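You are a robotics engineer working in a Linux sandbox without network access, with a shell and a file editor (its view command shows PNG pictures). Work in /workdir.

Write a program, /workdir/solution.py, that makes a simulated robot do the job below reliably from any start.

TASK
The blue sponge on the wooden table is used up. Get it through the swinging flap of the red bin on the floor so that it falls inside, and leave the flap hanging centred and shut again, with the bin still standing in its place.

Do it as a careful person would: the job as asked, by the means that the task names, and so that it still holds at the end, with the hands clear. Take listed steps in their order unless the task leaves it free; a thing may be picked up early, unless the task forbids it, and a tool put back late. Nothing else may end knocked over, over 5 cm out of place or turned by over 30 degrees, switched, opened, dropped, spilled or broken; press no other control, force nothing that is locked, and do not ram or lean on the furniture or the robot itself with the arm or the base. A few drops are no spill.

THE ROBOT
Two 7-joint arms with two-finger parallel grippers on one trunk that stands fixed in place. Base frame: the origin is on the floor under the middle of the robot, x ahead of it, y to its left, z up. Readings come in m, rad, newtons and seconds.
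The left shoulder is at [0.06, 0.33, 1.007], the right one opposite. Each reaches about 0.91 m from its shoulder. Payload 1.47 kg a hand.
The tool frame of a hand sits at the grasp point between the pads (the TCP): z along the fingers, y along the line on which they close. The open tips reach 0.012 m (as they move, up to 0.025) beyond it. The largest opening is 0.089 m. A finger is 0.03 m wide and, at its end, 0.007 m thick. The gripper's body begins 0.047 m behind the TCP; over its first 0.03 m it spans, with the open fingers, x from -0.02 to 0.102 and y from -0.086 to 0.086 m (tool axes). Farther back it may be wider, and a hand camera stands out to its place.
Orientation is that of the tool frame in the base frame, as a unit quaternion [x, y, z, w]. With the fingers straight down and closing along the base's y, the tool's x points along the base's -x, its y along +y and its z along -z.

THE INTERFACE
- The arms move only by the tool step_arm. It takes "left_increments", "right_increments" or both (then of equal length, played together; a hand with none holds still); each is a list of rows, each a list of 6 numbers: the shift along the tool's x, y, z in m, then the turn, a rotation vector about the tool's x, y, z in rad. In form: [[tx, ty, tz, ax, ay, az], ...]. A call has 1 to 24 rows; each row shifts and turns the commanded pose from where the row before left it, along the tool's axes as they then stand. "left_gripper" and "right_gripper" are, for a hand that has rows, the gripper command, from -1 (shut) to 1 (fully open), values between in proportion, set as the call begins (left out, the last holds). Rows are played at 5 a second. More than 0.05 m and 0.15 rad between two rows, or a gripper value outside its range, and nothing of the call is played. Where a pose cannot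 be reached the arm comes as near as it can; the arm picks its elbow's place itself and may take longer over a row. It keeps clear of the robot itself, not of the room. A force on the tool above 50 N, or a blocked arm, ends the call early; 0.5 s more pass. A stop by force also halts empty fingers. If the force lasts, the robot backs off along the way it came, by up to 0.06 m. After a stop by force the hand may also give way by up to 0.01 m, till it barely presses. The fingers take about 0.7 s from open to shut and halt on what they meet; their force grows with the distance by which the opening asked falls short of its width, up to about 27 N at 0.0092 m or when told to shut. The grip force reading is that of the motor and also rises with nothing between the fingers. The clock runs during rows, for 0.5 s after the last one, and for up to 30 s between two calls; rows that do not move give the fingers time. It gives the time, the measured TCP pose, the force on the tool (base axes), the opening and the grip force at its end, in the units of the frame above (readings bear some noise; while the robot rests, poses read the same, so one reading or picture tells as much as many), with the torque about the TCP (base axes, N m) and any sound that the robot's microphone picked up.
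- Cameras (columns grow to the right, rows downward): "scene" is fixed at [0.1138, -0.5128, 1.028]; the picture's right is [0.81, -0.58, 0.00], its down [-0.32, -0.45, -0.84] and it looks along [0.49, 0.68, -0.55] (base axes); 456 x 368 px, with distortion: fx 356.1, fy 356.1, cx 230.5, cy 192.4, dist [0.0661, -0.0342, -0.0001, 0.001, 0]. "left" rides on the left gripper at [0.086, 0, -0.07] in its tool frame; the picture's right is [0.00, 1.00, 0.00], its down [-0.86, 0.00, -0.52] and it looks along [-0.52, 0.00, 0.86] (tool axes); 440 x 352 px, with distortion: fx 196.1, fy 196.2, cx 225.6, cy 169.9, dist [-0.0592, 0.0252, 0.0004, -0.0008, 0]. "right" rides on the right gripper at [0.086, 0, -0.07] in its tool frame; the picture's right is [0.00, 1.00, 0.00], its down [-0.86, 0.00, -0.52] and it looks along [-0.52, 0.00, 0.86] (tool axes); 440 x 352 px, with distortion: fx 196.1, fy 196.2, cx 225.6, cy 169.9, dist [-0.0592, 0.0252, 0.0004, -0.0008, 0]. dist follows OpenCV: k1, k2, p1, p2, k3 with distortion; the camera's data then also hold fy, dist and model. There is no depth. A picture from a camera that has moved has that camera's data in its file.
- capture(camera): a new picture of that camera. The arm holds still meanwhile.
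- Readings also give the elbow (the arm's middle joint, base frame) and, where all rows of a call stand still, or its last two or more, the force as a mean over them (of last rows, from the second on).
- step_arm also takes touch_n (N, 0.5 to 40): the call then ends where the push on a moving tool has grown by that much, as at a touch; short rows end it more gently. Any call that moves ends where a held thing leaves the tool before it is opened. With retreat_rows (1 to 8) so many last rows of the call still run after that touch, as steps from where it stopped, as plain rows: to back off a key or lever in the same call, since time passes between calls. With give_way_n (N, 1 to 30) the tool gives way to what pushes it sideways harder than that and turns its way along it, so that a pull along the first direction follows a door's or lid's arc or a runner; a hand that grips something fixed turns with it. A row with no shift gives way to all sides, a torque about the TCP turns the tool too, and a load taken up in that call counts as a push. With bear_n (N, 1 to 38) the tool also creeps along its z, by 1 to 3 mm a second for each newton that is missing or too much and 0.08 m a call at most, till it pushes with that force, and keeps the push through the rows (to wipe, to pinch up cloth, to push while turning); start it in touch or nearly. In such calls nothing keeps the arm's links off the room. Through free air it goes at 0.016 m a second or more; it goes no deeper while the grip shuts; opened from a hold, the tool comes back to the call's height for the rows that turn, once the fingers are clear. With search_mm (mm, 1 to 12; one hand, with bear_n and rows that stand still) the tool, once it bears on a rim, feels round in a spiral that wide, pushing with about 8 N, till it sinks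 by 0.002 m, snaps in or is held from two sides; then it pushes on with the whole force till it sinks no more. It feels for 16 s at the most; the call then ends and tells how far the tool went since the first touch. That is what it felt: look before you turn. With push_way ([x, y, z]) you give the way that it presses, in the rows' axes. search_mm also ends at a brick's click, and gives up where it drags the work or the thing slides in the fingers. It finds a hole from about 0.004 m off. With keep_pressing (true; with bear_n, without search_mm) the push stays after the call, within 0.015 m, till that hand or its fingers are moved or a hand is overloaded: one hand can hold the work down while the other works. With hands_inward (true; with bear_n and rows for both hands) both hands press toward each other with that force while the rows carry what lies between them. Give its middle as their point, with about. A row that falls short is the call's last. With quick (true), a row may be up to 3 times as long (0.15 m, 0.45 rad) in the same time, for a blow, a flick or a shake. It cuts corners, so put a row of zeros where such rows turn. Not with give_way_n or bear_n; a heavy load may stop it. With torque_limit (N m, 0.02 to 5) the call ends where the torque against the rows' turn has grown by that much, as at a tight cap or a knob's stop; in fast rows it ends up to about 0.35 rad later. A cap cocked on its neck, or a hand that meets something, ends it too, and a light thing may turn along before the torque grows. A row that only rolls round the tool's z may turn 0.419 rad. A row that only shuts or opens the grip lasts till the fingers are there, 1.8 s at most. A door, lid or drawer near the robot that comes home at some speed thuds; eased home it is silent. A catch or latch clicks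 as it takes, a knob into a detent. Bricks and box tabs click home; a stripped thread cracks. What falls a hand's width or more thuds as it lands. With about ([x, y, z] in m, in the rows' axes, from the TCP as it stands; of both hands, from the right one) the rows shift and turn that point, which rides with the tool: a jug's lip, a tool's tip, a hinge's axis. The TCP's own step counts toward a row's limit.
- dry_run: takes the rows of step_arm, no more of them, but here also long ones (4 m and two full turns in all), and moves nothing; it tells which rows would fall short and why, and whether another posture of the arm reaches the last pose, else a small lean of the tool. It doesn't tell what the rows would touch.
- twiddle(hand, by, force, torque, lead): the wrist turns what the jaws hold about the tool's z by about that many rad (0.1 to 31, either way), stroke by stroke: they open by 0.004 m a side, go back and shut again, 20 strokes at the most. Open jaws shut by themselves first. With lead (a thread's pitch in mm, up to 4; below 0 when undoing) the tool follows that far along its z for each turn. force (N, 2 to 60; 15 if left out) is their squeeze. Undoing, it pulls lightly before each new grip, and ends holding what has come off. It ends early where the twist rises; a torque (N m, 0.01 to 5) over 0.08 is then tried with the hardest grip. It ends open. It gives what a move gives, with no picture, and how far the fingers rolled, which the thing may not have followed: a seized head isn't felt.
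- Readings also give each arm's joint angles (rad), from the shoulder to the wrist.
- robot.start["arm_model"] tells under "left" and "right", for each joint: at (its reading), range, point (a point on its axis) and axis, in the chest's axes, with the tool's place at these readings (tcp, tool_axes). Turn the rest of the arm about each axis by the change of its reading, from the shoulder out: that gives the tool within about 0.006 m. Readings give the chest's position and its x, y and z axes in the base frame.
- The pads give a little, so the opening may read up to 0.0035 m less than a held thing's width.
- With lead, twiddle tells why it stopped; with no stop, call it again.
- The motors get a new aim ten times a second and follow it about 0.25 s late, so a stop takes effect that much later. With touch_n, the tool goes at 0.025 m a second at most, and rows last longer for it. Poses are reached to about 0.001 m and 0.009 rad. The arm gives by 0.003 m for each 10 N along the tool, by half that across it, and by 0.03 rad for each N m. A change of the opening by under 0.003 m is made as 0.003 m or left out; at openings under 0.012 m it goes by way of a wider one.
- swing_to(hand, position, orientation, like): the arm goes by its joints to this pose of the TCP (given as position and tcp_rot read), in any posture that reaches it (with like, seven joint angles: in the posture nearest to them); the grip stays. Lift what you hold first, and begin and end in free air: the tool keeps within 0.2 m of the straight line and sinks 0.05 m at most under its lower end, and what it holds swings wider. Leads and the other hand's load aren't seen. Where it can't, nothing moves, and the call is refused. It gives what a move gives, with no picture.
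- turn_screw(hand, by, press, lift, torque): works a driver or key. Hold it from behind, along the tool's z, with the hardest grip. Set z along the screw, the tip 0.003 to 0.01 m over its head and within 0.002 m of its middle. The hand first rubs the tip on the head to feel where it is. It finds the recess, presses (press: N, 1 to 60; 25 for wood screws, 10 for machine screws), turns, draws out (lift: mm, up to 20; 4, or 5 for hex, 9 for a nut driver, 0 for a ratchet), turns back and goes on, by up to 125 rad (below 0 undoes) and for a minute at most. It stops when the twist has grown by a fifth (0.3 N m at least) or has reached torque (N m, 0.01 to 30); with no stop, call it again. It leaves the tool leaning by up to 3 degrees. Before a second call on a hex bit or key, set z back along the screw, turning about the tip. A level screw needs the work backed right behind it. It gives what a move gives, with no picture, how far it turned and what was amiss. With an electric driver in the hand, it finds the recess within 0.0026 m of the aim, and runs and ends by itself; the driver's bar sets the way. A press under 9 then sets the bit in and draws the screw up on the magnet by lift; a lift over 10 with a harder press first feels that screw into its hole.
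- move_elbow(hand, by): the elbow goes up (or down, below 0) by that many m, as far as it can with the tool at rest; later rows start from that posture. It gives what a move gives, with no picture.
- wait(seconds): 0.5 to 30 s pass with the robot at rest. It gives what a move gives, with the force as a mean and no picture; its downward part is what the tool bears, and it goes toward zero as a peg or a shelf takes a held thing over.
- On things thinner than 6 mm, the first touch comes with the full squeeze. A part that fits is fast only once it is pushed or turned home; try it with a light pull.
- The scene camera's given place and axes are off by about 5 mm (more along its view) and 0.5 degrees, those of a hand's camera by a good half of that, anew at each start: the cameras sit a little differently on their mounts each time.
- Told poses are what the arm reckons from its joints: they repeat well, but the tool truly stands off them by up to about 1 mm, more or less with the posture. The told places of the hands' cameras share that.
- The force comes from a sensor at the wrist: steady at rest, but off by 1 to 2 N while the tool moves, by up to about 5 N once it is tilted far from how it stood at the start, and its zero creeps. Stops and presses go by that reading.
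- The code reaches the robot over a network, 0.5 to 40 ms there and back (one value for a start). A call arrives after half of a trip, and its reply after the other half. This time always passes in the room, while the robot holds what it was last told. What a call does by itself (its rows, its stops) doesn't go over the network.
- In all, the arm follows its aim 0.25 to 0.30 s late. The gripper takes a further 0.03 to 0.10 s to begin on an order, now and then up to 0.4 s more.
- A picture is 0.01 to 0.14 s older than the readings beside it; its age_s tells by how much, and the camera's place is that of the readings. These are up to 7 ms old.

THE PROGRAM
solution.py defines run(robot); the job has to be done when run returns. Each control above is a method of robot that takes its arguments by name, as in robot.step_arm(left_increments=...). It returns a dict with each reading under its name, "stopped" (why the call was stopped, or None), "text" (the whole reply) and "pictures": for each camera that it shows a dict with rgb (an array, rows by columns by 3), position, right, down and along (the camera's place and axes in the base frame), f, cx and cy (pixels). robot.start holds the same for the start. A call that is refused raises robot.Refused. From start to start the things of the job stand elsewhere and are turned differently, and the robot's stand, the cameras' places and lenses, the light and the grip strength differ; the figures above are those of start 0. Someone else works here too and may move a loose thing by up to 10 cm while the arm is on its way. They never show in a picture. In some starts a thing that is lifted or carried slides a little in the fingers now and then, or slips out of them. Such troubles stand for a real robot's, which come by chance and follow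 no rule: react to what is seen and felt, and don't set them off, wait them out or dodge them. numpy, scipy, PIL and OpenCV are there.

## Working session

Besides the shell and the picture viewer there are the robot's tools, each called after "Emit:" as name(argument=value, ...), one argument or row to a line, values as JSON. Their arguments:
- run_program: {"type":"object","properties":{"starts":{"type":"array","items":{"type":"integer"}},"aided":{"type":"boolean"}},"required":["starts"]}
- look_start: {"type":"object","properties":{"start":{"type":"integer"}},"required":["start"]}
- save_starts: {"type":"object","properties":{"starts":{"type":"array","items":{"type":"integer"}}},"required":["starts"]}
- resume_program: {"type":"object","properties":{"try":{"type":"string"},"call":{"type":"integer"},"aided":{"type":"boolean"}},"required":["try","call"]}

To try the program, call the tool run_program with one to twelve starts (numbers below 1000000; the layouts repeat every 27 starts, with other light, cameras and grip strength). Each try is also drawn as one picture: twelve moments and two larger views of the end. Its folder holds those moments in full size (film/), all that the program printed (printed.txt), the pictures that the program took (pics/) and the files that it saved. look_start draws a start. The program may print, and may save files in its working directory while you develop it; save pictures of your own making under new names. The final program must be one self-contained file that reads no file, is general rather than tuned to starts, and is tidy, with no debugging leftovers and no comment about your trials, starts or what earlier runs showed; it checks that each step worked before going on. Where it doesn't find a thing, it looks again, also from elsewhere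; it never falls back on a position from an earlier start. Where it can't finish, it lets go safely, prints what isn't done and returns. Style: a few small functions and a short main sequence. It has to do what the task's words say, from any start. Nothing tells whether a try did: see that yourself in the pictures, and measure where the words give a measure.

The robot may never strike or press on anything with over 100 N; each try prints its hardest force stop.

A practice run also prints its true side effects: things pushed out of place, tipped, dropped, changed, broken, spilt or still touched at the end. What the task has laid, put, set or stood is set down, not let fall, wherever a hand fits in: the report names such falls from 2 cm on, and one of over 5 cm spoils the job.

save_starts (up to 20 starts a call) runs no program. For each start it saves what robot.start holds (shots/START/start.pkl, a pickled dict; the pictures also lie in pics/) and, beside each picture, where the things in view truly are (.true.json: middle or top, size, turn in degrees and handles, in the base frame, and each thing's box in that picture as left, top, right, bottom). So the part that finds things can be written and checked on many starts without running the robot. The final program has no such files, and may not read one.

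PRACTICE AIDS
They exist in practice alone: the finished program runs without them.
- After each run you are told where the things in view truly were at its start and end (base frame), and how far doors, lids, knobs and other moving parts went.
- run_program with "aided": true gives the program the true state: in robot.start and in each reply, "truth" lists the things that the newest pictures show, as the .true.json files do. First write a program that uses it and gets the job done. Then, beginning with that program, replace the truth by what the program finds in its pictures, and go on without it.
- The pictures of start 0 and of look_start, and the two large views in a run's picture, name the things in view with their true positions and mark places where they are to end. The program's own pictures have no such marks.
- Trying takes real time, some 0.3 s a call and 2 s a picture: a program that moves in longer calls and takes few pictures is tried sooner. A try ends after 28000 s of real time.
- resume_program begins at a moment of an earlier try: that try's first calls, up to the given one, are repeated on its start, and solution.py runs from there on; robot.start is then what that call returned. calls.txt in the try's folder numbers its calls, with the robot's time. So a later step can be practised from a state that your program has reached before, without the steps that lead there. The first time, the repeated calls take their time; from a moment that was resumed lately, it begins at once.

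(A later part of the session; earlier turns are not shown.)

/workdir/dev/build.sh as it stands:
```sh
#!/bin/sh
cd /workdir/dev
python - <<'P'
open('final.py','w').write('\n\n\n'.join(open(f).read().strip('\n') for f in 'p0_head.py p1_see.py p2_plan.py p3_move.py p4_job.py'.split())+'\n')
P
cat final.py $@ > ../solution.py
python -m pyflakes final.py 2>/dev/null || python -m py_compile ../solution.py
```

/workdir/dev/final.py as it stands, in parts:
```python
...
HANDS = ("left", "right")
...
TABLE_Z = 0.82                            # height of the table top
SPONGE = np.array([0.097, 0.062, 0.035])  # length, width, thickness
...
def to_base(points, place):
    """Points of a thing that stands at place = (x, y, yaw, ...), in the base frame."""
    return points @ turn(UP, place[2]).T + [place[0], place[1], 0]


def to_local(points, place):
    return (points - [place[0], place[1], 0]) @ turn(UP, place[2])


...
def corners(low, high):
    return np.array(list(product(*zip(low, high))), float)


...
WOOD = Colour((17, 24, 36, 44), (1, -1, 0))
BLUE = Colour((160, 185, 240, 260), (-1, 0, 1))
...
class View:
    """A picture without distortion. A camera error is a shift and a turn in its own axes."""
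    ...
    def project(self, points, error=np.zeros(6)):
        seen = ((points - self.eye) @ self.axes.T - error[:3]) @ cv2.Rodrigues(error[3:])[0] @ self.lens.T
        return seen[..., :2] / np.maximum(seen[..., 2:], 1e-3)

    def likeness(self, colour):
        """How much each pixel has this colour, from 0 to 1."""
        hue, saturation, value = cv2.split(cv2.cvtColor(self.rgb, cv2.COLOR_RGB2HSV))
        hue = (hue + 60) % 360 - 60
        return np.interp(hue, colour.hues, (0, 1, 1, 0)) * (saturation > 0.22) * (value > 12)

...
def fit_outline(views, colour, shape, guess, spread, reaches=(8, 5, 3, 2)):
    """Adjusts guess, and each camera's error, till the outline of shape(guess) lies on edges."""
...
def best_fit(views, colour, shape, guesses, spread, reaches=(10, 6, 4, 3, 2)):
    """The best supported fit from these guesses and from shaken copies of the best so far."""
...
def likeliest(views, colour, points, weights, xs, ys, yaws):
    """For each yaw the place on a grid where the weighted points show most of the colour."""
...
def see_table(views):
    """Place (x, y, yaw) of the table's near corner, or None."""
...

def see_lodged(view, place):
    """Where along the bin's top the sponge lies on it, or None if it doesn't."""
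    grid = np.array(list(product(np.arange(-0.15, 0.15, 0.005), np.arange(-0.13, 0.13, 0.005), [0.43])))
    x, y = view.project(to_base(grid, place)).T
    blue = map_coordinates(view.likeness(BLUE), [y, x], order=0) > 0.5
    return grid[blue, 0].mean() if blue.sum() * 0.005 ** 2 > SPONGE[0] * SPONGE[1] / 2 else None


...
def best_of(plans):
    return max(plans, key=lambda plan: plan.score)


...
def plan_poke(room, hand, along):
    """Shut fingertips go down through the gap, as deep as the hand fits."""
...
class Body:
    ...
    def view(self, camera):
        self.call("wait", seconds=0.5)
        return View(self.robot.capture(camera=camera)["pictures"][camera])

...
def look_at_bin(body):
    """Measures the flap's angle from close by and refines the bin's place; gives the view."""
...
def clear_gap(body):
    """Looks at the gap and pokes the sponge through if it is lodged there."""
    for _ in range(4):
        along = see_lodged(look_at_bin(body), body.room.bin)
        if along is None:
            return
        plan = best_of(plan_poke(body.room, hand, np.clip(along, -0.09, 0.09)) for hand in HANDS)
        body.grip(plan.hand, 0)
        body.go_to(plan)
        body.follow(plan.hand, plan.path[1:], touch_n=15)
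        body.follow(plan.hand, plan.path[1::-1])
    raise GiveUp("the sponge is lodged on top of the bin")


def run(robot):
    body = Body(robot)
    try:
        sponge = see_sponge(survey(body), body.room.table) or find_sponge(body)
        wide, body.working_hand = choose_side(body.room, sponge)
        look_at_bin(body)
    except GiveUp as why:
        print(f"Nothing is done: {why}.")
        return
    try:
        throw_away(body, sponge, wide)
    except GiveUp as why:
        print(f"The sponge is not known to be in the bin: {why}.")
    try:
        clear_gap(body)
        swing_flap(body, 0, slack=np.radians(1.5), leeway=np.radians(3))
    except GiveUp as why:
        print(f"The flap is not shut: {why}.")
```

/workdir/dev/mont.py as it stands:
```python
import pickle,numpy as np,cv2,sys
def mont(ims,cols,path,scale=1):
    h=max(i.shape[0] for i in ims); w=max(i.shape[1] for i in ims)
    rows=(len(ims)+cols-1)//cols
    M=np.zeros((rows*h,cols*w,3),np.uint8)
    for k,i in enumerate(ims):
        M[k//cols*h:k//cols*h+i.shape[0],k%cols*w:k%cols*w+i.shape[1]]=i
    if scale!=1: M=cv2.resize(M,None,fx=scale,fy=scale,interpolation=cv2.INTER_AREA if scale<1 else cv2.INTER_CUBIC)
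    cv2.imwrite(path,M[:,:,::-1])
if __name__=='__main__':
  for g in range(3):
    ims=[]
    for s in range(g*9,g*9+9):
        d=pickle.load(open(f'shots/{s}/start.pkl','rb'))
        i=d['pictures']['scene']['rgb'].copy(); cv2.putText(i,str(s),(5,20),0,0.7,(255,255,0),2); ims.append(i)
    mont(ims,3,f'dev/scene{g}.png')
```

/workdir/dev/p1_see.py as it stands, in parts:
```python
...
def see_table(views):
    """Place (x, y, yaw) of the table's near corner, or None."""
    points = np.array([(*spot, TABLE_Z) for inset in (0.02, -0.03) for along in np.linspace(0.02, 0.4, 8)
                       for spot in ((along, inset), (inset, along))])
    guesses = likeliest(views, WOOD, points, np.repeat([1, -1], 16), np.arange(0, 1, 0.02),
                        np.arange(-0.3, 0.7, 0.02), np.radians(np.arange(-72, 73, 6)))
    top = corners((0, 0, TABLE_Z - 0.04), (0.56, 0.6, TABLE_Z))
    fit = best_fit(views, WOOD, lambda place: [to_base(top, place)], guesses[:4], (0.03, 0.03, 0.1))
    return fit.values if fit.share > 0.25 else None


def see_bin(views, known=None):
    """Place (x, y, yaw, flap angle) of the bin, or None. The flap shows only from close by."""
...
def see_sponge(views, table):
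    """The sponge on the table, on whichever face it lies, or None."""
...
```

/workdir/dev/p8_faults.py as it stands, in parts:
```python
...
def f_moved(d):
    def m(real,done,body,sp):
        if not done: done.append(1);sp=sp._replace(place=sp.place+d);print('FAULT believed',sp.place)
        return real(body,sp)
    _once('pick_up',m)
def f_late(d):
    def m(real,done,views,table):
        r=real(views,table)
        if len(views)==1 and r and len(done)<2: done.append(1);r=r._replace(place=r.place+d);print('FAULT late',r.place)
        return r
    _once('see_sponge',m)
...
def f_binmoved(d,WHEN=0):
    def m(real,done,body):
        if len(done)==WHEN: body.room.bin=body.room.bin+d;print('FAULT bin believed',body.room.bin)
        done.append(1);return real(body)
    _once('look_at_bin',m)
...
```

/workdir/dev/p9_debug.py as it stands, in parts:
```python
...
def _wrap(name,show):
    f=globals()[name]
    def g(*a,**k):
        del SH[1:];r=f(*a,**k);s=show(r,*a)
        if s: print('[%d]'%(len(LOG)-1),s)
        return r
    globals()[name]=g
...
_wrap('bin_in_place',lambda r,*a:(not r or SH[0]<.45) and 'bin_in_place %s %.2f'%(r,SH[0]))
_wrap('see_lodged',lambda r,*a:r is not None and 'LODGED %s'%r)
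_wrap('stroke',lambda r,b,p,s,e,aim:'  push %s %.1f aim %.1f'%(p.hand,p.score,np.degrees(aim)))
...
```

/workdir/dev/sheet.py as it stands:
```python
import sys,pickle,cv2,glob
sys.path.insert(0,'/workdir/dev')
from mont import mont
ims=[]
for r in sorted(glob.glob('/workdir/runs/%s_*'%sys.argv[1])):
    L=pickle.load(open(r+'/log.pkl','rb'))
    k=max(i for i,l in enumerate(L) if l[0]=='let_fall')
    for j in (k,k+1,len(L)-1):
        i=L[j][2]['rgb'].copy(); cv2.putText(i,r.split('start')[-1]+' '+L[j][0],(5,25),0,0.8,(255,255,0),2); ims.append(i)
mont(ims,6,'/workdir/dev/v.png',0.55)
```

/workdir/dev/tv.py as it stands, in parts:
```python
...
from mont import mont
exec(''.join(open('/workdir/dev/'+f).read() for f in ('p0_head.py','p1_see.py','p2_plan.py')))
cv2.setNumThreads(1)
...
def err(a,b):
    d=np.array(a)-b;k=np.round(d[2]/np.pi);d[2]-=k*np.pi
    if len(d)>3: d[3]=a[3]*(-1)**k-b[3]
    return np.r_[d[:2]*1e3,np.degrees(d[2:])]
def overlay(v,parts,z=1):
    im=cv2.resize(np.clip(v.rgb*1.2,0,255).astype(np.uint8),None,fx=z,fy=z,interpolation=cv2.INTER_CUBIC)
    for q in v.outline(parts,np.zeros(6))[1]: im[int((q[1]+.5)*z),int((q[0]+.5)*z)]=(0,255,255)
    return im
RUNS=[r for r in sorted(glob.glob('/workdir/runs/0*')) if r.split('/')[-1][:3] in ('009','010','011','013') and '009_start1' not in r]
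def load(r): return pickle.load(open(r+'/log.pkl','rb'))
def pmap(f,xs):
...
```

```bash
cd /workdir/dev; python sheet.py 025; cp v.png v1.png; cat > /tmp/r.py <<'E'
import sys;sys.path.insert(0,'/workdir/dev')
from tv import *
L=load('/workdir/runs/025_start10801')
vs=[View(l[2]) for l in L[:5]]
top = corners((0, 0, TABLE_Z - 0.04), (0.56, 0.6, TABLE_Z))
t=L[5][5];print(t*1e3)
for g in (t,np.array([.435,.198,0])):
    f=fit_outline(vs,WOOD,lambda place:[to_base(top,place)],g,(.03,.03,.1),(4,3,2));print(f.support,f.share,f.values*1e3)
for k in range(6): print(see_table(vs)*1e3)
ims=[overlay(v,[to_base(top,t)]) for v in vs]
mont(ims,3,'/workdir/dev/v.png',1)
E
python /tmp/r.py
```

```text
[431.8 169.1  -4.3]
-10.732749308647215 0.28585935532457546 [435.5 165.7  -1. ]
237.58288264007214 0.6286070299309435 [436.  203.3  -2.4]
[431.8 169.1  -4.3]
[427.9 210.5   0.8]
[436.  198.6  -3.8]
[436.1 198.9  -3.8]
[433.  202.8  -2.4]
[435.9 198.8  -3.9]
```

View /workdir/dev/v1.png

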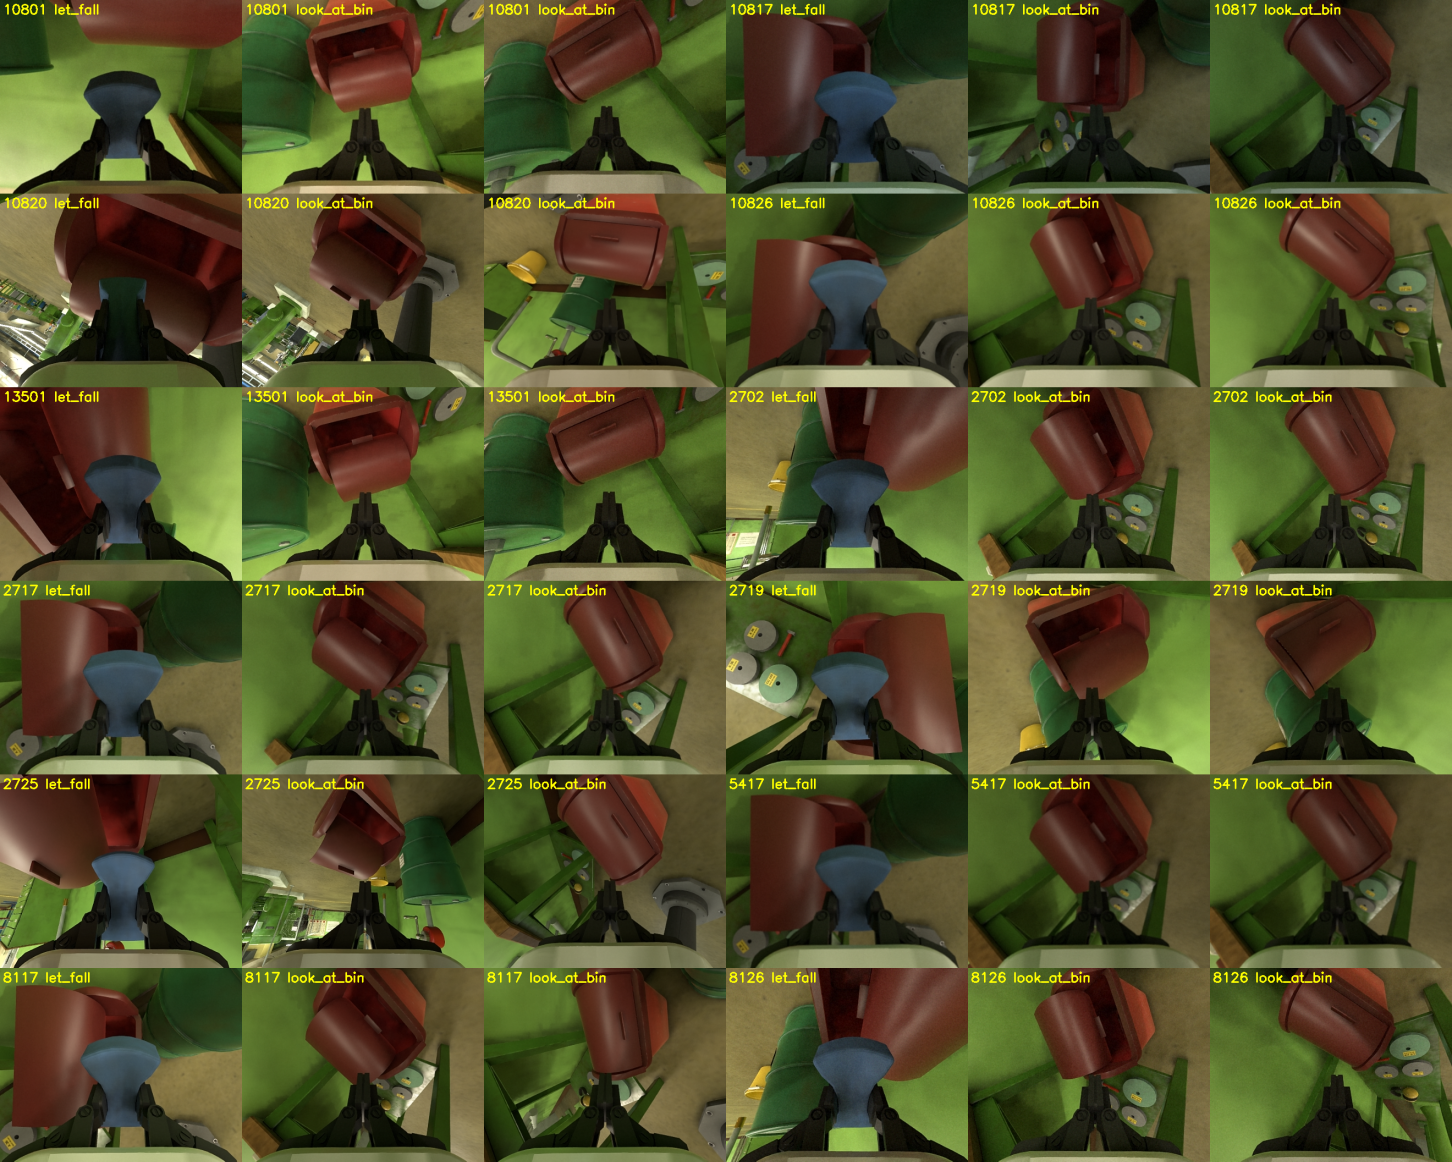

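View /workdir/dev/v.png

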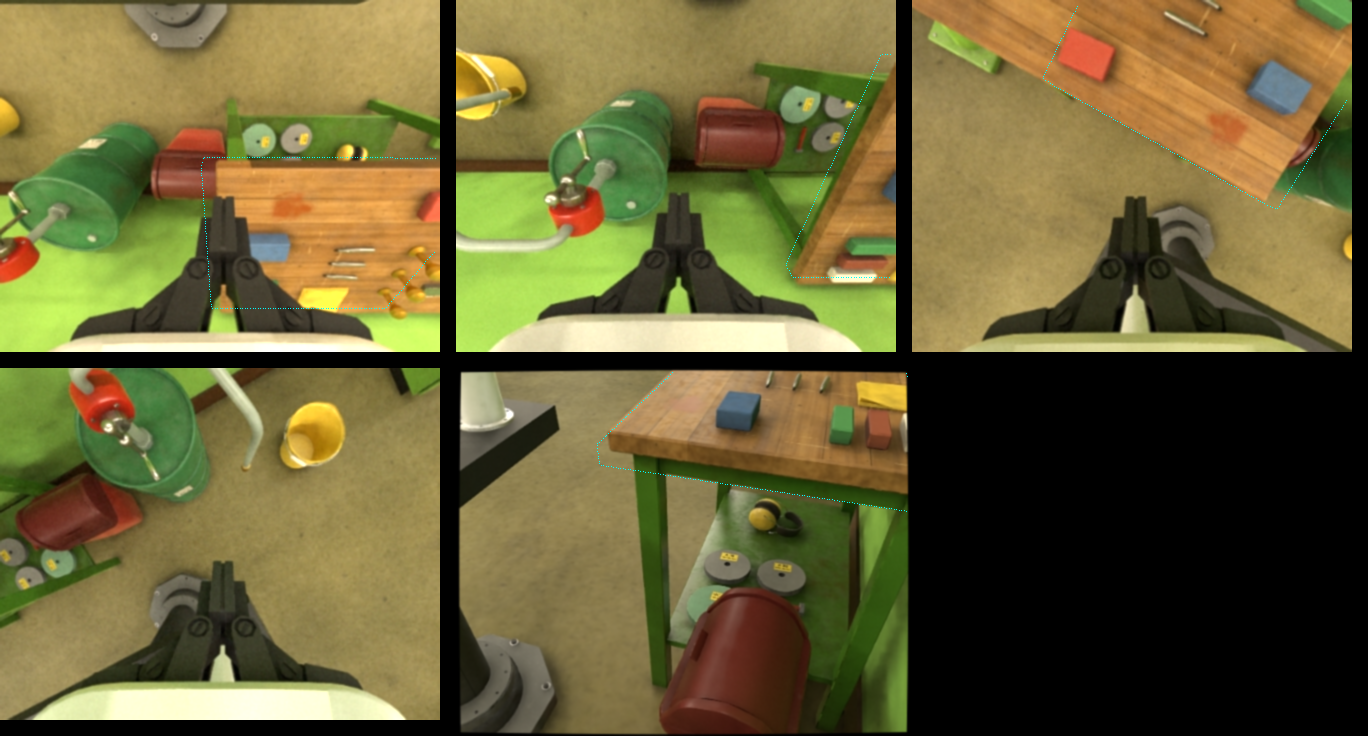

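```bash
cd /workdir/dev; cat > /tmp/s.py <<'E'
import sys;sys.path.insert(0,'/workdir/dev')
from tv import *
import tv
top = corners((0, 0, TABLE_Z - 0.04), (0.56, 0.6, TABLE_Z))
points = np.array([(*spot, TABLE_Z) for inset in (0.02, -0.03) for along in np.linspace(0.02, 0.4, 8) for spot in ((along, inset), (inset, along))])
TT={}
def tt(s):
    from kin import load as kl
    d,T=kl(s%27);sp=T['sponge'];c=np.array(sp['corners']);e=c[1]-c[0];y=np.arctan2(e[1],e[0]);y=np.round(y/(np.pi/4))*np.pi/4
    return np.r_[to_base(np.array([-.215,-.122,0]),[*sp['centre'][:2],y])[:2],y]
def one(r):
    L=load(r);vs=[View(l[2]) for l in L[:5]];s=int(r.split('start')[-1]);t=tt(s)
    guesses = likeliest(vs, WOOD, points, np.repeat([1, -1], 16), np.arange(0, 1, 0.02), np.arange(-0.3, 0.7, 0.02), np.radians(np.arange(-72, 73, 6)))
    o=[]
    for reaches in ((10,6,4,3,2),(24,16,10,6,4,3,2)):
        for k in range(2):
            t0=time.time();f=best_fit(vs,WOOD,lambda place:[to_base(top,place)],guesses[:4],(.03,.03,.1),reaches)
            o.append([*(to_local(np.r_[f.values[:2],0],t)[:2]*1e3),np.degrees(f.values[2]-t[2]),f.share,time.time()-t0])
    return s,np.array(o),np.r_[to_local(np.r_[guesses[0][:2],0],t)[:2]*1e3,np.degrees(guesses[0][2]-t[2])]
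runs=[r for r in sorted(glob.glob('/workdir/runs/0*')) if r.split('/')[-1][:3] in ('015','016','022','023','025')]
R=pmap(one,runs)
A=np.array([r[1] for r in R])
for k in range(4): print(k,'mean',A[:,k].mean(0),'min',A[:,k].min(0),'max',A[:,k].max(0))
G=np.array([r[2] for r in R]);print('guess',G.min(0),G.max(0))
for s,o,g in R:
    if np.abs(o[:,:2]).max()>11: print(s,g,o[:,:2].ravel(),o[:,3]*100)
E
time python /tmp/s.py
```

```text
0 mean [ 2.2 -0.1 -0.1  0.7  0.5] min [-5.5 -9.9 -0.6  0.5  0.4] max [13.1 18.3  0.5  0.8  0.6]
1 mean [ 1.5 -0.7 -0.1  0.7  0.5] min [ -5.5 -28.9  -0.6   0.5   0.4] max [13.1  6.1  0.5  0.8  0.5]
2 mean [ 1.   8.5 -1.6  0.7  0.7] min [ -3.1  -6.6 -90.1   0.5   0.6] max [ 13.1 563.1   0.5   0.8   0.9]
3 mean [ 1.1  8.5 -1.6  0.7  0.7] min [ -3.1  -6.4 -90.1   0.5   0.6] max [ 13.2 563.    0.5   0.8   0.8]
guess [-34.6 -38.5  -9. ] [385.4  22.   87. ]
120 [-15.   2.   0.] [ 3.9  2.7 12.9 -0.7  3.5 -1.1  3.5 -1.1] [61.7 69.3 66.6 66.6]
124 [ 5. -8.  0.] [11.2  1.7 -3.2  1.3 -3.1  0.7 -3.1  0.7] [63.2 62.7 63.4 63.4]
131 [  5. -18.   0.] [13.1  1.5 13.1  1.5 13.1  1.5 13.2  1.8] [82.8 82.8 82.8 82.9]
27025 [-20.5   5.3  -3. ] [  2.4   3.8   2.4   3.8   1.2 563.1   1.3 563. ] [71.5 71.5 77.  76.9]
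540001 [-15.   2.   0.] [12.1  0.3 -0.2  3.1  3.1 -1.5  3.1 -1.5] [66.2 63.6 67.2 67.2]
540019 [-25.   2.  -6.] [11.1  0.9  3.3 -0.6  3.5 -1.1  3.5 -1.1] [61.5 60.3 60.4 60.4]
5401 [ 5. 22.  0.] [11.5  1.9  2.7  0.4  3.1 -2.   3.1 -2. ] [66.5 65.8 66.3 66.3]
10801 [  5. -18.   0.] [ -0.1  18.3  -3.2 -28.9   0.9   0.8   0.8   0.8] [57.7 51.  71.5 71.5]
real	1m31.625s
user	2m57.198s
sys	0m1.101s
```

```bash
cd /workdir/dev; cat > /tmp/s.py <<'E'
import sys;sys.path.insert(0,'/workdir/dev')
from tv import *
P0 = np.array([(*spot, TABLE_Z) for inset in (0.02, -0.03) for along in np.linspace(0.02, 0.4, 8) for spot in ((along, inset), (inset, along))])
P1 = np.array([(*spot, TABLE_Z) for inset in (0.02, -0.03) for along in np.linspace(0.02, 0.52, 10) for spot in ((along, inset), (inset, 1.5*along))])
def tt(s):
    from kin import load as kl
    d,T=kl(s%27);sp=T['sponge'];c=np.array(sp['corners']);e=c[1]-c[0];y=np.arctan2(e[1],e[0]);y=np.round(y/(np.pi/4))*np.pi/4
    return np.r_[to_base(np.array([-.215,-.122,0]),[*sp['centre'][:2],y])[:2],y]
def one(r):
    L=load(r);vs=[View(l[2]) for l in L[:5]];s=int(r.split('start')[-1]);t=tt(s)
    e=lambda g:np.r_[to_local(np.r_[g[:2],0],t)[:2]*1e3,np.degrees(g[2]-t[2])]
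    G=[likeliest(vs, WOOD, P, np.repeat([1, -1], len(P)//2), np.arange(0, 1, 0.02), np.arange(-0.3, 0.7, 0.02), np.radians(np.arange(-72, 73, 6))) for P in (P0,P1)]
    o=[]
    for g,ln in ((G[0],.9),(G[1],.6),(G[1],.9)):
        top = corners((0, 0, TABLE_Z - 0.04), (0.56, ln, TABLE_Z))
        f=best_fit(vs,WOOD,lambda place:[to_base(top,place)],g[:4],(.03,.03,.1),(24,16,10,6,4,3,2))
        o.append([*e(f.values),f.share*100])
    return s,np.array(o),np.array([[e(x) for x in g[:4]] for g in G])
runs=[r for r in sorted(glob.glob('/workdir/runs/0*')) if r.split('/')[-1][:3] in ('015','016','022','023','025')]
R=pmap(one,runs)
A=np.array([r[1] for r in R])
for k in range(3): print(k,'mean',A[:,k].mean(0),'min',A[:,k].min(0),'max',A[:,k].max(0))
for s,o,g in R:
    bad=np.abs(g[...,:2]).max(-1)>100
    if np.abs(o[:,:2]).max()>9 or bad.any(): print(s,s%27,bad*1,o[:,:2].ravel(),o[:,3])
E
time python /tmp/s.py
```

```text
0 mean [ 0.8 -0.3 -0.1 73.9] min [-3.4 -5.1 -0.5 55. ] max [13.   5.9  0.5 91.6]
1 mean [ 1.1 18.  -3.1 67.5] min [ -3.4  -6.5 -90.1  51.9] max [ 13.1 563.1   0.5  82.8]
2 mean [ 0.9 -0.3 -0.1 73.9] min [-2.9 -5.2 -0.5 54.9] max [13.   6.2  0.5 91.7]
117 9 [[0 0 0 0]
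 [0 0 0 1]] [-2.9 -2.2 -2.7 -2.5 -2.9 -2.5] [77.3 69.  77.3]
119 11 [[0 0 0 0]
 [0 0 0 1]] [ 0.3 -4.8  1.2 -6.5  0.6 -5.2] [68.3 64.  68.2]
121 13 [[0 0 0 0]
 [0 0 0 1]] [-0.3 -2.7  0.1 -4.4 -0.4 -2.7] [71.7 65.1 71.7]
122 14 [[0 0 0 0]
 [0 0 0 0]] [9.7 2.3 9.4 2.8 9.8 2.3] [85.5 81.  85.5]
123 15 [[0 0 0 0]
 [0 1 0 1]] [-0.2 -1.7 -0.7 -2.3  6.6 -0.1] [68.7 61.7 69. ]
124 16 [[0 0 0 0]
 [0 0 0 1]] [-3.4  0.5 -3.4  1.2  1.6  1.4] [71.1 63.2 71.9]
128 20 [[0 0 0 0]
 [0 0 1 0]] [4.  1.3 4.2 0.4 4.1 1.4] [61.4 55.1 61.4]
130 22 [[0 0 0 1]
 [0 0 1 1]] [1.6 1.8 1.2 1.4 1.6 1.7] [90.2 80.3 90.2]
131 23 [[0 0 0 0]
 [0 0 0 0]] [13.   1.3 13.1  1.4 13.   1.2] [88.2 82.8 88.1]
133 25 [[0 0 0 0]
 [0 0 1 1]] [4.8 1.8 4.8 1.7 5.  1.8] [89.7 77.7 89.7]
27017 17 [[0 0 0 0]
 [0 0 0 1]] [ 0.3 -2.6  0.4 -2.8  0.4 -2.8] [73.4 68.  73.3]
27025 25 [[0 0 1 1]
 [0 0 1 1]] [ -2.1   5.9   1.  563.1  -2.1   6.2] [85.2 77.  85.2]
27026 26 [[0 0 0 0]
 [0 0 0 1]] [ 0.1  0.1 -0.1 -0.4 -0.1  0.2] [70.5 64.1 70.5]
540019 19 [[0 0 0 1]
 [0 0 0 1]] [ 3.9  0.7  3.6 -1.1  3.9  0.6] [67.9 60.4 67.9]
540020 20 [[0 0 0 0]
 [0 0 0 1]] [ 6.  -0.1  5.9 -1.9  6.  -0.1] [61.1 54.8 61. ]
540022 22 [[0 0 0 0]
 [0 0 1 0]] [0.1 1.9 0.7 1.7 0.2 1.8] [91.6 74.5 91.7]
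540026 26 [[0 0 0 0]
 [0 0 0 1]] [0.1 0.7 0.4 0.9 0.2 0.7] [76.5 69.9 76.5]
2701 1 [[0 0 0 0]
 [0 0 0 1]] [-2.1 -1.1 -2.  -0.6 -2.3 -0.6] [73.2 68.7 73.2]
2720 20 [[0 1 0 0]
 [0 0 0 0]] [-2.1  3.5 -1.5  1.3 -2.2  3.6] [63.2 59.  63.2]
2726 26 [[0 0 0 0]
 [0 1 0 0]] [-1.6 -5.1  3.6 -3.9 -1.4 -5.1] [74.1 65.2 74. ]
5420 20 [[1 0 0 1]
 [0 0 0 1]] [-0.8  2.6 -1.2 -0.  -0.7  2.6] [55.  51.9 54.9]
10801 1 [[0 0 0 0]
 [0 0 0 1]] [ 1.  -0.1  0.8  0.8  1.  -0.1] [77.5 71.5 77.5]
10820 20 [[0 0 0 0]
 [0 0 0 0]] [9.5 5.3 6.9 3.9 9.4 5.2] [61.1 54.8 61.1]
13501 1 [[0 0 0 0]
 [0 0 0 1]] [ 1.1 -0.7  1.1 -1.3  1.1 -0.7] [71.1 61.8 71.1]
2719 19 [[0 0 0 1]
 [0 0 0 1]] [ 0.9 -0.6  0.9 -0.6  0.8 -0.6] [74.3 68.6 74.3]
2725 25 [[0 0 1 0]
 [0 0 1 0]] [ -1.3   0.    0.8 561.9  -1.1  -0.1] [77.5 72.5 77.5]
5417 17 [[0 0 0 0]
 [0 0 0 1]] [ 1.9 -0.5  1.9 -2.   2.  -1. ] [73.1 66.1 73.1]
8126 26 [[0 0 0 0]
 [0 0 0 1]] [-0.4 -0.8 -0.3 -1.8 -0.  -1.1] [73.3 67.5 73.2]
real	1m49.949s
user	3m30.535s
sys	0m5.180s
```

```bash
cd /workdir/dev; python - <<'E'
s=open('p1_see.py').read()
old=s[s.index("    top = corners((0, 0, TABLE_Z - 0.04)"):s.index("    return fit.values if fit.share > 0.25")]
s=s.replace(old,"""    top = corners((0, 0, TABLE_Z - 0.04), (0.56, 0.9, TABLE_Z))
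    fit = best_fit(views, WOOD, lambda place: [to_base(top, place)], guesses[:8], (0.03, 0.03, 0.1),
                   (24, 16, 10, 6, 4, 3, 2))
""").replace("fit.values if fit.share > 0.25","fit.values if fit.share > 0.35")
open('p1_see.py','w').write(s)
E
cat > /tmp/s.py <<'E'
import sys;sys.path.insert(0,'/workdir/dev')
from tv import *
from kin import load as kl
def tt(s):
    d,T=kl(s%27);sp=T['sponge'];c=np.array(sp['corners']);e=c[1]-c[0];y=np.arctan2(e[1],e[0]);y=np.round(y/(np.pi/4))*np.pi/4
    b=T['oily rag bin']
    return np.r_[to_base(np.array([-.215,-.122,0]),[*sp['centre'][:2],y])[:2],y],np.array([*b['centre'][:2],np.radians(b['yaw'])]),np.array([*sp['centre'][:2],y+np.pi/2])
def one(r):
    L=load(r);vs=[View(l[2]) for l in L[:5]];s=int(r.split('start')[-1]);t,b,sp=tt(s)
    g=see_table(vs)
    return s,np.r_[to_local(np.r_[g[:2],0],t)[:2]*1e3,np.degrees(g[2]-t[2]),err(see_bin(vs)[:3],b),err(see_sponge(vs,g).place,sp)]
runs=[r for r in sorted(glob.glob('/workdir/runs/0*')) if r.split('/')[-1][:3] in ('014','015','016','017','018','022','023','025') and os.path.exists(r+'/log.pkl')]
R=pmap(one,runs)
A=np.array([r[1] for r in R]);print(len(A));print(A.mean(0));print(A.min(0));print(A.max(0))
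for s,a in R:
    if np.abs(a).max()>10: print(s,s%27,a)
E
time python /tmp/s.py
```

```text
78
[ 0.8 -0.7 -0.1 -0.4 -0.2 -0.   0.1  0.3 -0.1]
[ -3.8 -13.9  -0.5  -4.5  -5.2  -0.9  -3.2  -3.9  -0.8]
[12.9  5.9  0.4  3.   4.3  0.9  7.   3.8  0.8]
122 14 [11.1  1.5  0.1  3.   0.1  0.3  2.9  0.1  0.3]
131 23 [12.9  1.6 -0.1  1.4 -1.5  0.2  1.6  0.6 -0.2]
67 13 [  0.2 -13.9  -0.1   1.2   4.1   0.3   0.    2.5  -0. ]
real	3m48.131s
user	7m15.510s
sys	0m2.556s
```

```bash
cd /workdir/dev; cat > /tmp/u.py <<'E'
import sys;sys.path.insert(0,'/workdir/dev')
from tv import *
def area(view,place,r,h=0.02):
    grid=np.array(list(product(np.arange(-r,r,.005),np.arange(-r,r,.005),[h])))
    x,y=view.project(to_base(grid,place)).T
    blue=map_coordinates(view.likeness(BLUE),[y,x],order=0)>.5
    return blue.sum()*.005**2/(SPONGE[0]*SPONGE[1])
def one(r):
    L=load(r);b=L[-1][6]
    if b is None: return r,np.zeros(6)
    sc=[l for l in L if l[1]=='scene']
    return r,np.array([area(View(l[2]),b,k) for l in (L[-1],sc[0],sc[-1]) for k in (.35,.5)])
runs=[r for r in sorted(glob.glob('/workdir/runs/0*')) if r.split('/')[-1][:3] in ('014','015','016','017','018','021','022','023','025') and os.path.exists(r+'/log.pkl')]
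np.set_printoptions(precision=2)
R=pmap(one,runs);print(len(R))
for r,a in R:
    if a.max()>.05: print(r[-16:],a,[l.strip() for l in open(r+'/printed.txt') if 'not' in l])
E
python /tmp/u.py
```

```text
82
uns/015_start113 [0.   0.   0.13 5.86 0.13 5.86] []
s/025_start10820 [0.   0.   0.   2.23 0.   2.23] []
```

```bash
cd /workdir/dev; cat > /tmp/u2.py <<'E'
import sys;sys.path.insert(0,'/workdir/dev')
from tv import *
ims=[]
for r in ('015_start113','025_start10820'):
    L=load('/workdir/runs/'+r);v=View(L[4][2]);im=v.rgb.astype(np.uint8);ims.append(im.copy());m=v.likeness(BLUE)>.5;im[m]=(0,255,255);ims.append(im)
mont(ims,2,'/workdir/dev/v.png',1)
E
python /tmp/u2.py; cat p8_faults.py; cat keys.py fsel.py
```

```text
# FAULT INJECTION (dev only)
def _raw_slip(body,hand):
    for o in (0.08,body.asked[hand]): body.call('step_arm',**{f'{hand}_increments':[[0.]*6]*5,f'{hand}_gripper':2*o/OPEN-1})
    print('FAULT slip at',body.pose(hand)[0])
def _once(name,make,obj=None):
    real=globals()[name] if obj is None else getattr(obj,name);done=[]
    def g(*a,**k): return make(real,done,*a,**k)
    if obj is None: globals()[name]=g
    else: setattr(obj,name,g)
def f_moved(d):
    def m(real,done,body,sp):
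        if not done: done.append(1);sp=sp._replace(place=sp.place+d);print('FAULT believed',sp.place)
        return real(body,sp)
    _once('pick_up',m)
def f_late(d):
    def m(real,done,views,table):
        r=real(views,table)
        if len(views)==1 and r and len(done)<2: done.append(1);r=r._replace(place=r.place+d);print('FAULT late',r.place)
        return r
    _once('see_sponge',m)
def f_slip_table():
    def m(real,done,body,hand,held):
        if not done: done.append(1);_raw_slip(body,hand)
        return real(body,hand,held)
    _once('let_fall',m)
def f_slip_floor():
    def m(real,done,body,hand,held):
        if not done: done.append(1);body.swing(hand,plan_look(body.room,hand,0,loaded=True).path[0]);_raw_slip(body,hand)
        return real(body,hand,held)
    _once('let_fall',m)
def f_lodge():
    def m(real,done,body,hand,held):
        if done: return real(body,hand,held)
        done.append(1);plan=plan_drop(body.room,hand,held@turn(UP,np.pi/2),body.room.bin[3]);body.go_to(plan)
        body.follow(hand,plan.path[1:],touch_n=2);body.grip(hand,OPEN);body.follow(hand,plan.path[:1]);print('FAULT lodged');return True
    _once('let_fall',m)
def f_refuse():
    def m(real,done,self,control,**a):
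        if control=='swing_to':
            done.append(1)
            if len(done)%5==0: raise self.robot.Refused('fake')
        return real(self,control,**a)
    _once('call',m,Body)
def f_nodrop():
    def m(real,done,view,place): return False
    _once('bin_in_place',m)
def f_binmoved(d,WHEN=0):
    def m(real,done,body):
        if len(done)==WHEN: body.room.bin=body.room.bin+d;print('FAULT bin believed',body.room.bin)
        done.append(1);return real(body)
    _once('look_at_bin',m)
_run2=run
def run(robot):
    _note(robot.start);p=np.array(TR['oily rag bin']['centre'][:2])
    k=min(KEYS,key=lambda k:np.linalg.norm(np.array(KEYS[k])-p));print('layout',k);FAULTS[k]()
    _run2(robot)
def f_blocked():
    def m(real,done,body,hand,held):
        if not done: done.append(1);held=held@turn(UP,np.pi/2)+[0,0,0];print('FAULT wrong held')
        return real(body,hand,held)
    _once('let_fall',m)
KEYS={0: [0.532, 0.026], 1: [0.743, 0.068], 2: [0.729, -0.013], 3: [0.475, -0.012], 4: [0.56, -0.036], 5: [0.442, -0.057], 6: [0.636, -0.018], 7: [0.594, 0.076], 8: [0.674, -0.011], 9: [0.698, -0.054], 10: [0.546, 0.037], 11: [0.548, -0.003], 12: [0.426, 0.061], 13: [0.502, 0.096], 14: [0.539, -0.096], 15: [0.506, 0.037], 16: [0.426, 0.028], 17: [0.787, 0.037], 18: [0.62, 0.03], 19: [0.735, 0.043], 20: [0.467, 0.006], 21: [0.38, 0.057], 22: [0.584, 0.003], 23: [0.494, -0.129], 24: [0.601, 0.236], 25: [0.762, 0.001], 26: [0.754, 0.055]}
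FAULTS={12:f_nodrop,3:f_blocked,0:f_blocked,25:f_slip_table}
```

View /workdir/dev/v.png

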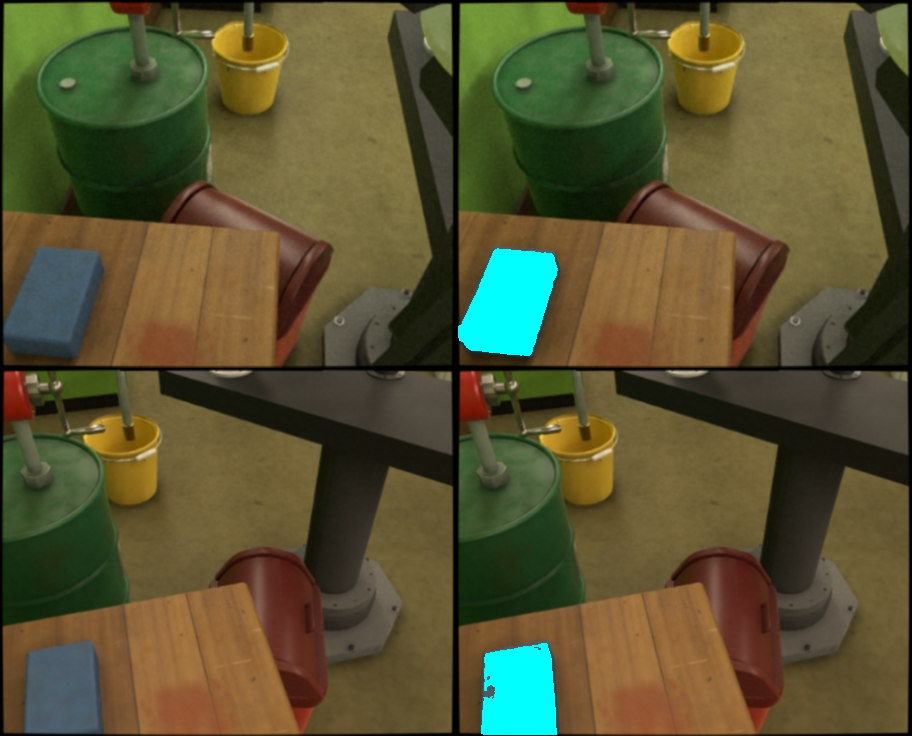

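```bash
cd /workdir/dev; python - <<'E'
s=open('p1_see.py').read()
a=s.index("def see_lodged(")
s=s[:a]+'''def see_stray(view, place, half_size, height):
    """Middle, in the bin's frame, of the sponge if it lies at this height within half_size, else None."""
    grid = np.array(list(product(*(np.arange(-half, half, 0.005) for half in half_size), [height])))
    x, y = view.project(to_base(grid, place)).T
    blue = map_coordinates(view.likeness(BLUE), [y, x], order=0) > 0.5
    return grid[blue].mean(0) if blue.sum() * 0.005 ** 2 > SPONGE[0] * SPONGE[1] / 2 else None
'''
open('p1_see.py','w').write(s)
s=open('p4_job.py').read()
s=s.replace("""        along = see_lodged(look_at_bin(body), body.room.bin)
        if along is None:
            return
        plan = best_of(plan_poke(body.room, hand, np.clip(along, -0.09, 0.09)) for hand in HANDS)
""","""        lodged = see_stray(look_at_bin(body), body.room.bin, (0.15, 0.13), 0.43)
        if lodged is None:
            return
        plan = best_of(plan_poke(body.room, hand, np.clip(lodged[0], -0.09, 0.09)) for hand in HANDS)
""")
s=s.replace('''def run(robot):''','''def lies_outside(body):
    """Whether the sponge still shows near the shut bin."""
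    return any(see_stray(body.view(camera), body.room.bin, (0.5, 0.5), 0.02) is not None
               for camera in (body.working_hand, "scene"))


def run(robot):''')
s=s.replace('''        print(f"The flap is not shut: {why}.")''','''        print(f"The flap is not shut: {why}.")
        return
    if lies_outside(body):
        print("The sponge lies outside the bin.")''')
open('p4_job.py','w').write(s)
s=open('p9_debug.py').read()
s=s.replace("_wrap('see_lodged'","_wrap('see_stray'").replace("'LODGED %s'%r","'STRAY %s'%r")
open('p9_debug.py','w').write(s)
s=open('sheet.py').read()
s=s.replace("len(L)-1):","len(L)-2):")
open('sheet.py','w').write(s)
E
cat > fsel.py <<'E'
FAULTS={0:f_slip_floor,3:f_slip_table,4:lambda:f_moved([.06,-.07,.4]),6:f_lodge,7:lambda:f_late([.05,.05,0]),10:lambda:f_binmoved([.05,-.06,.1,0],1),
 11:f_refuse,26:f_lodge,13:f_blocked,20:f_slip_table,1:f_lodge,17:lambda:f_moved([-.07,.06,-.3])}
E
./build.sh p9_debug.py p8_faults.py keys.py fsel.py; awk 'length>110' final.py
```

```text
(no output)
```

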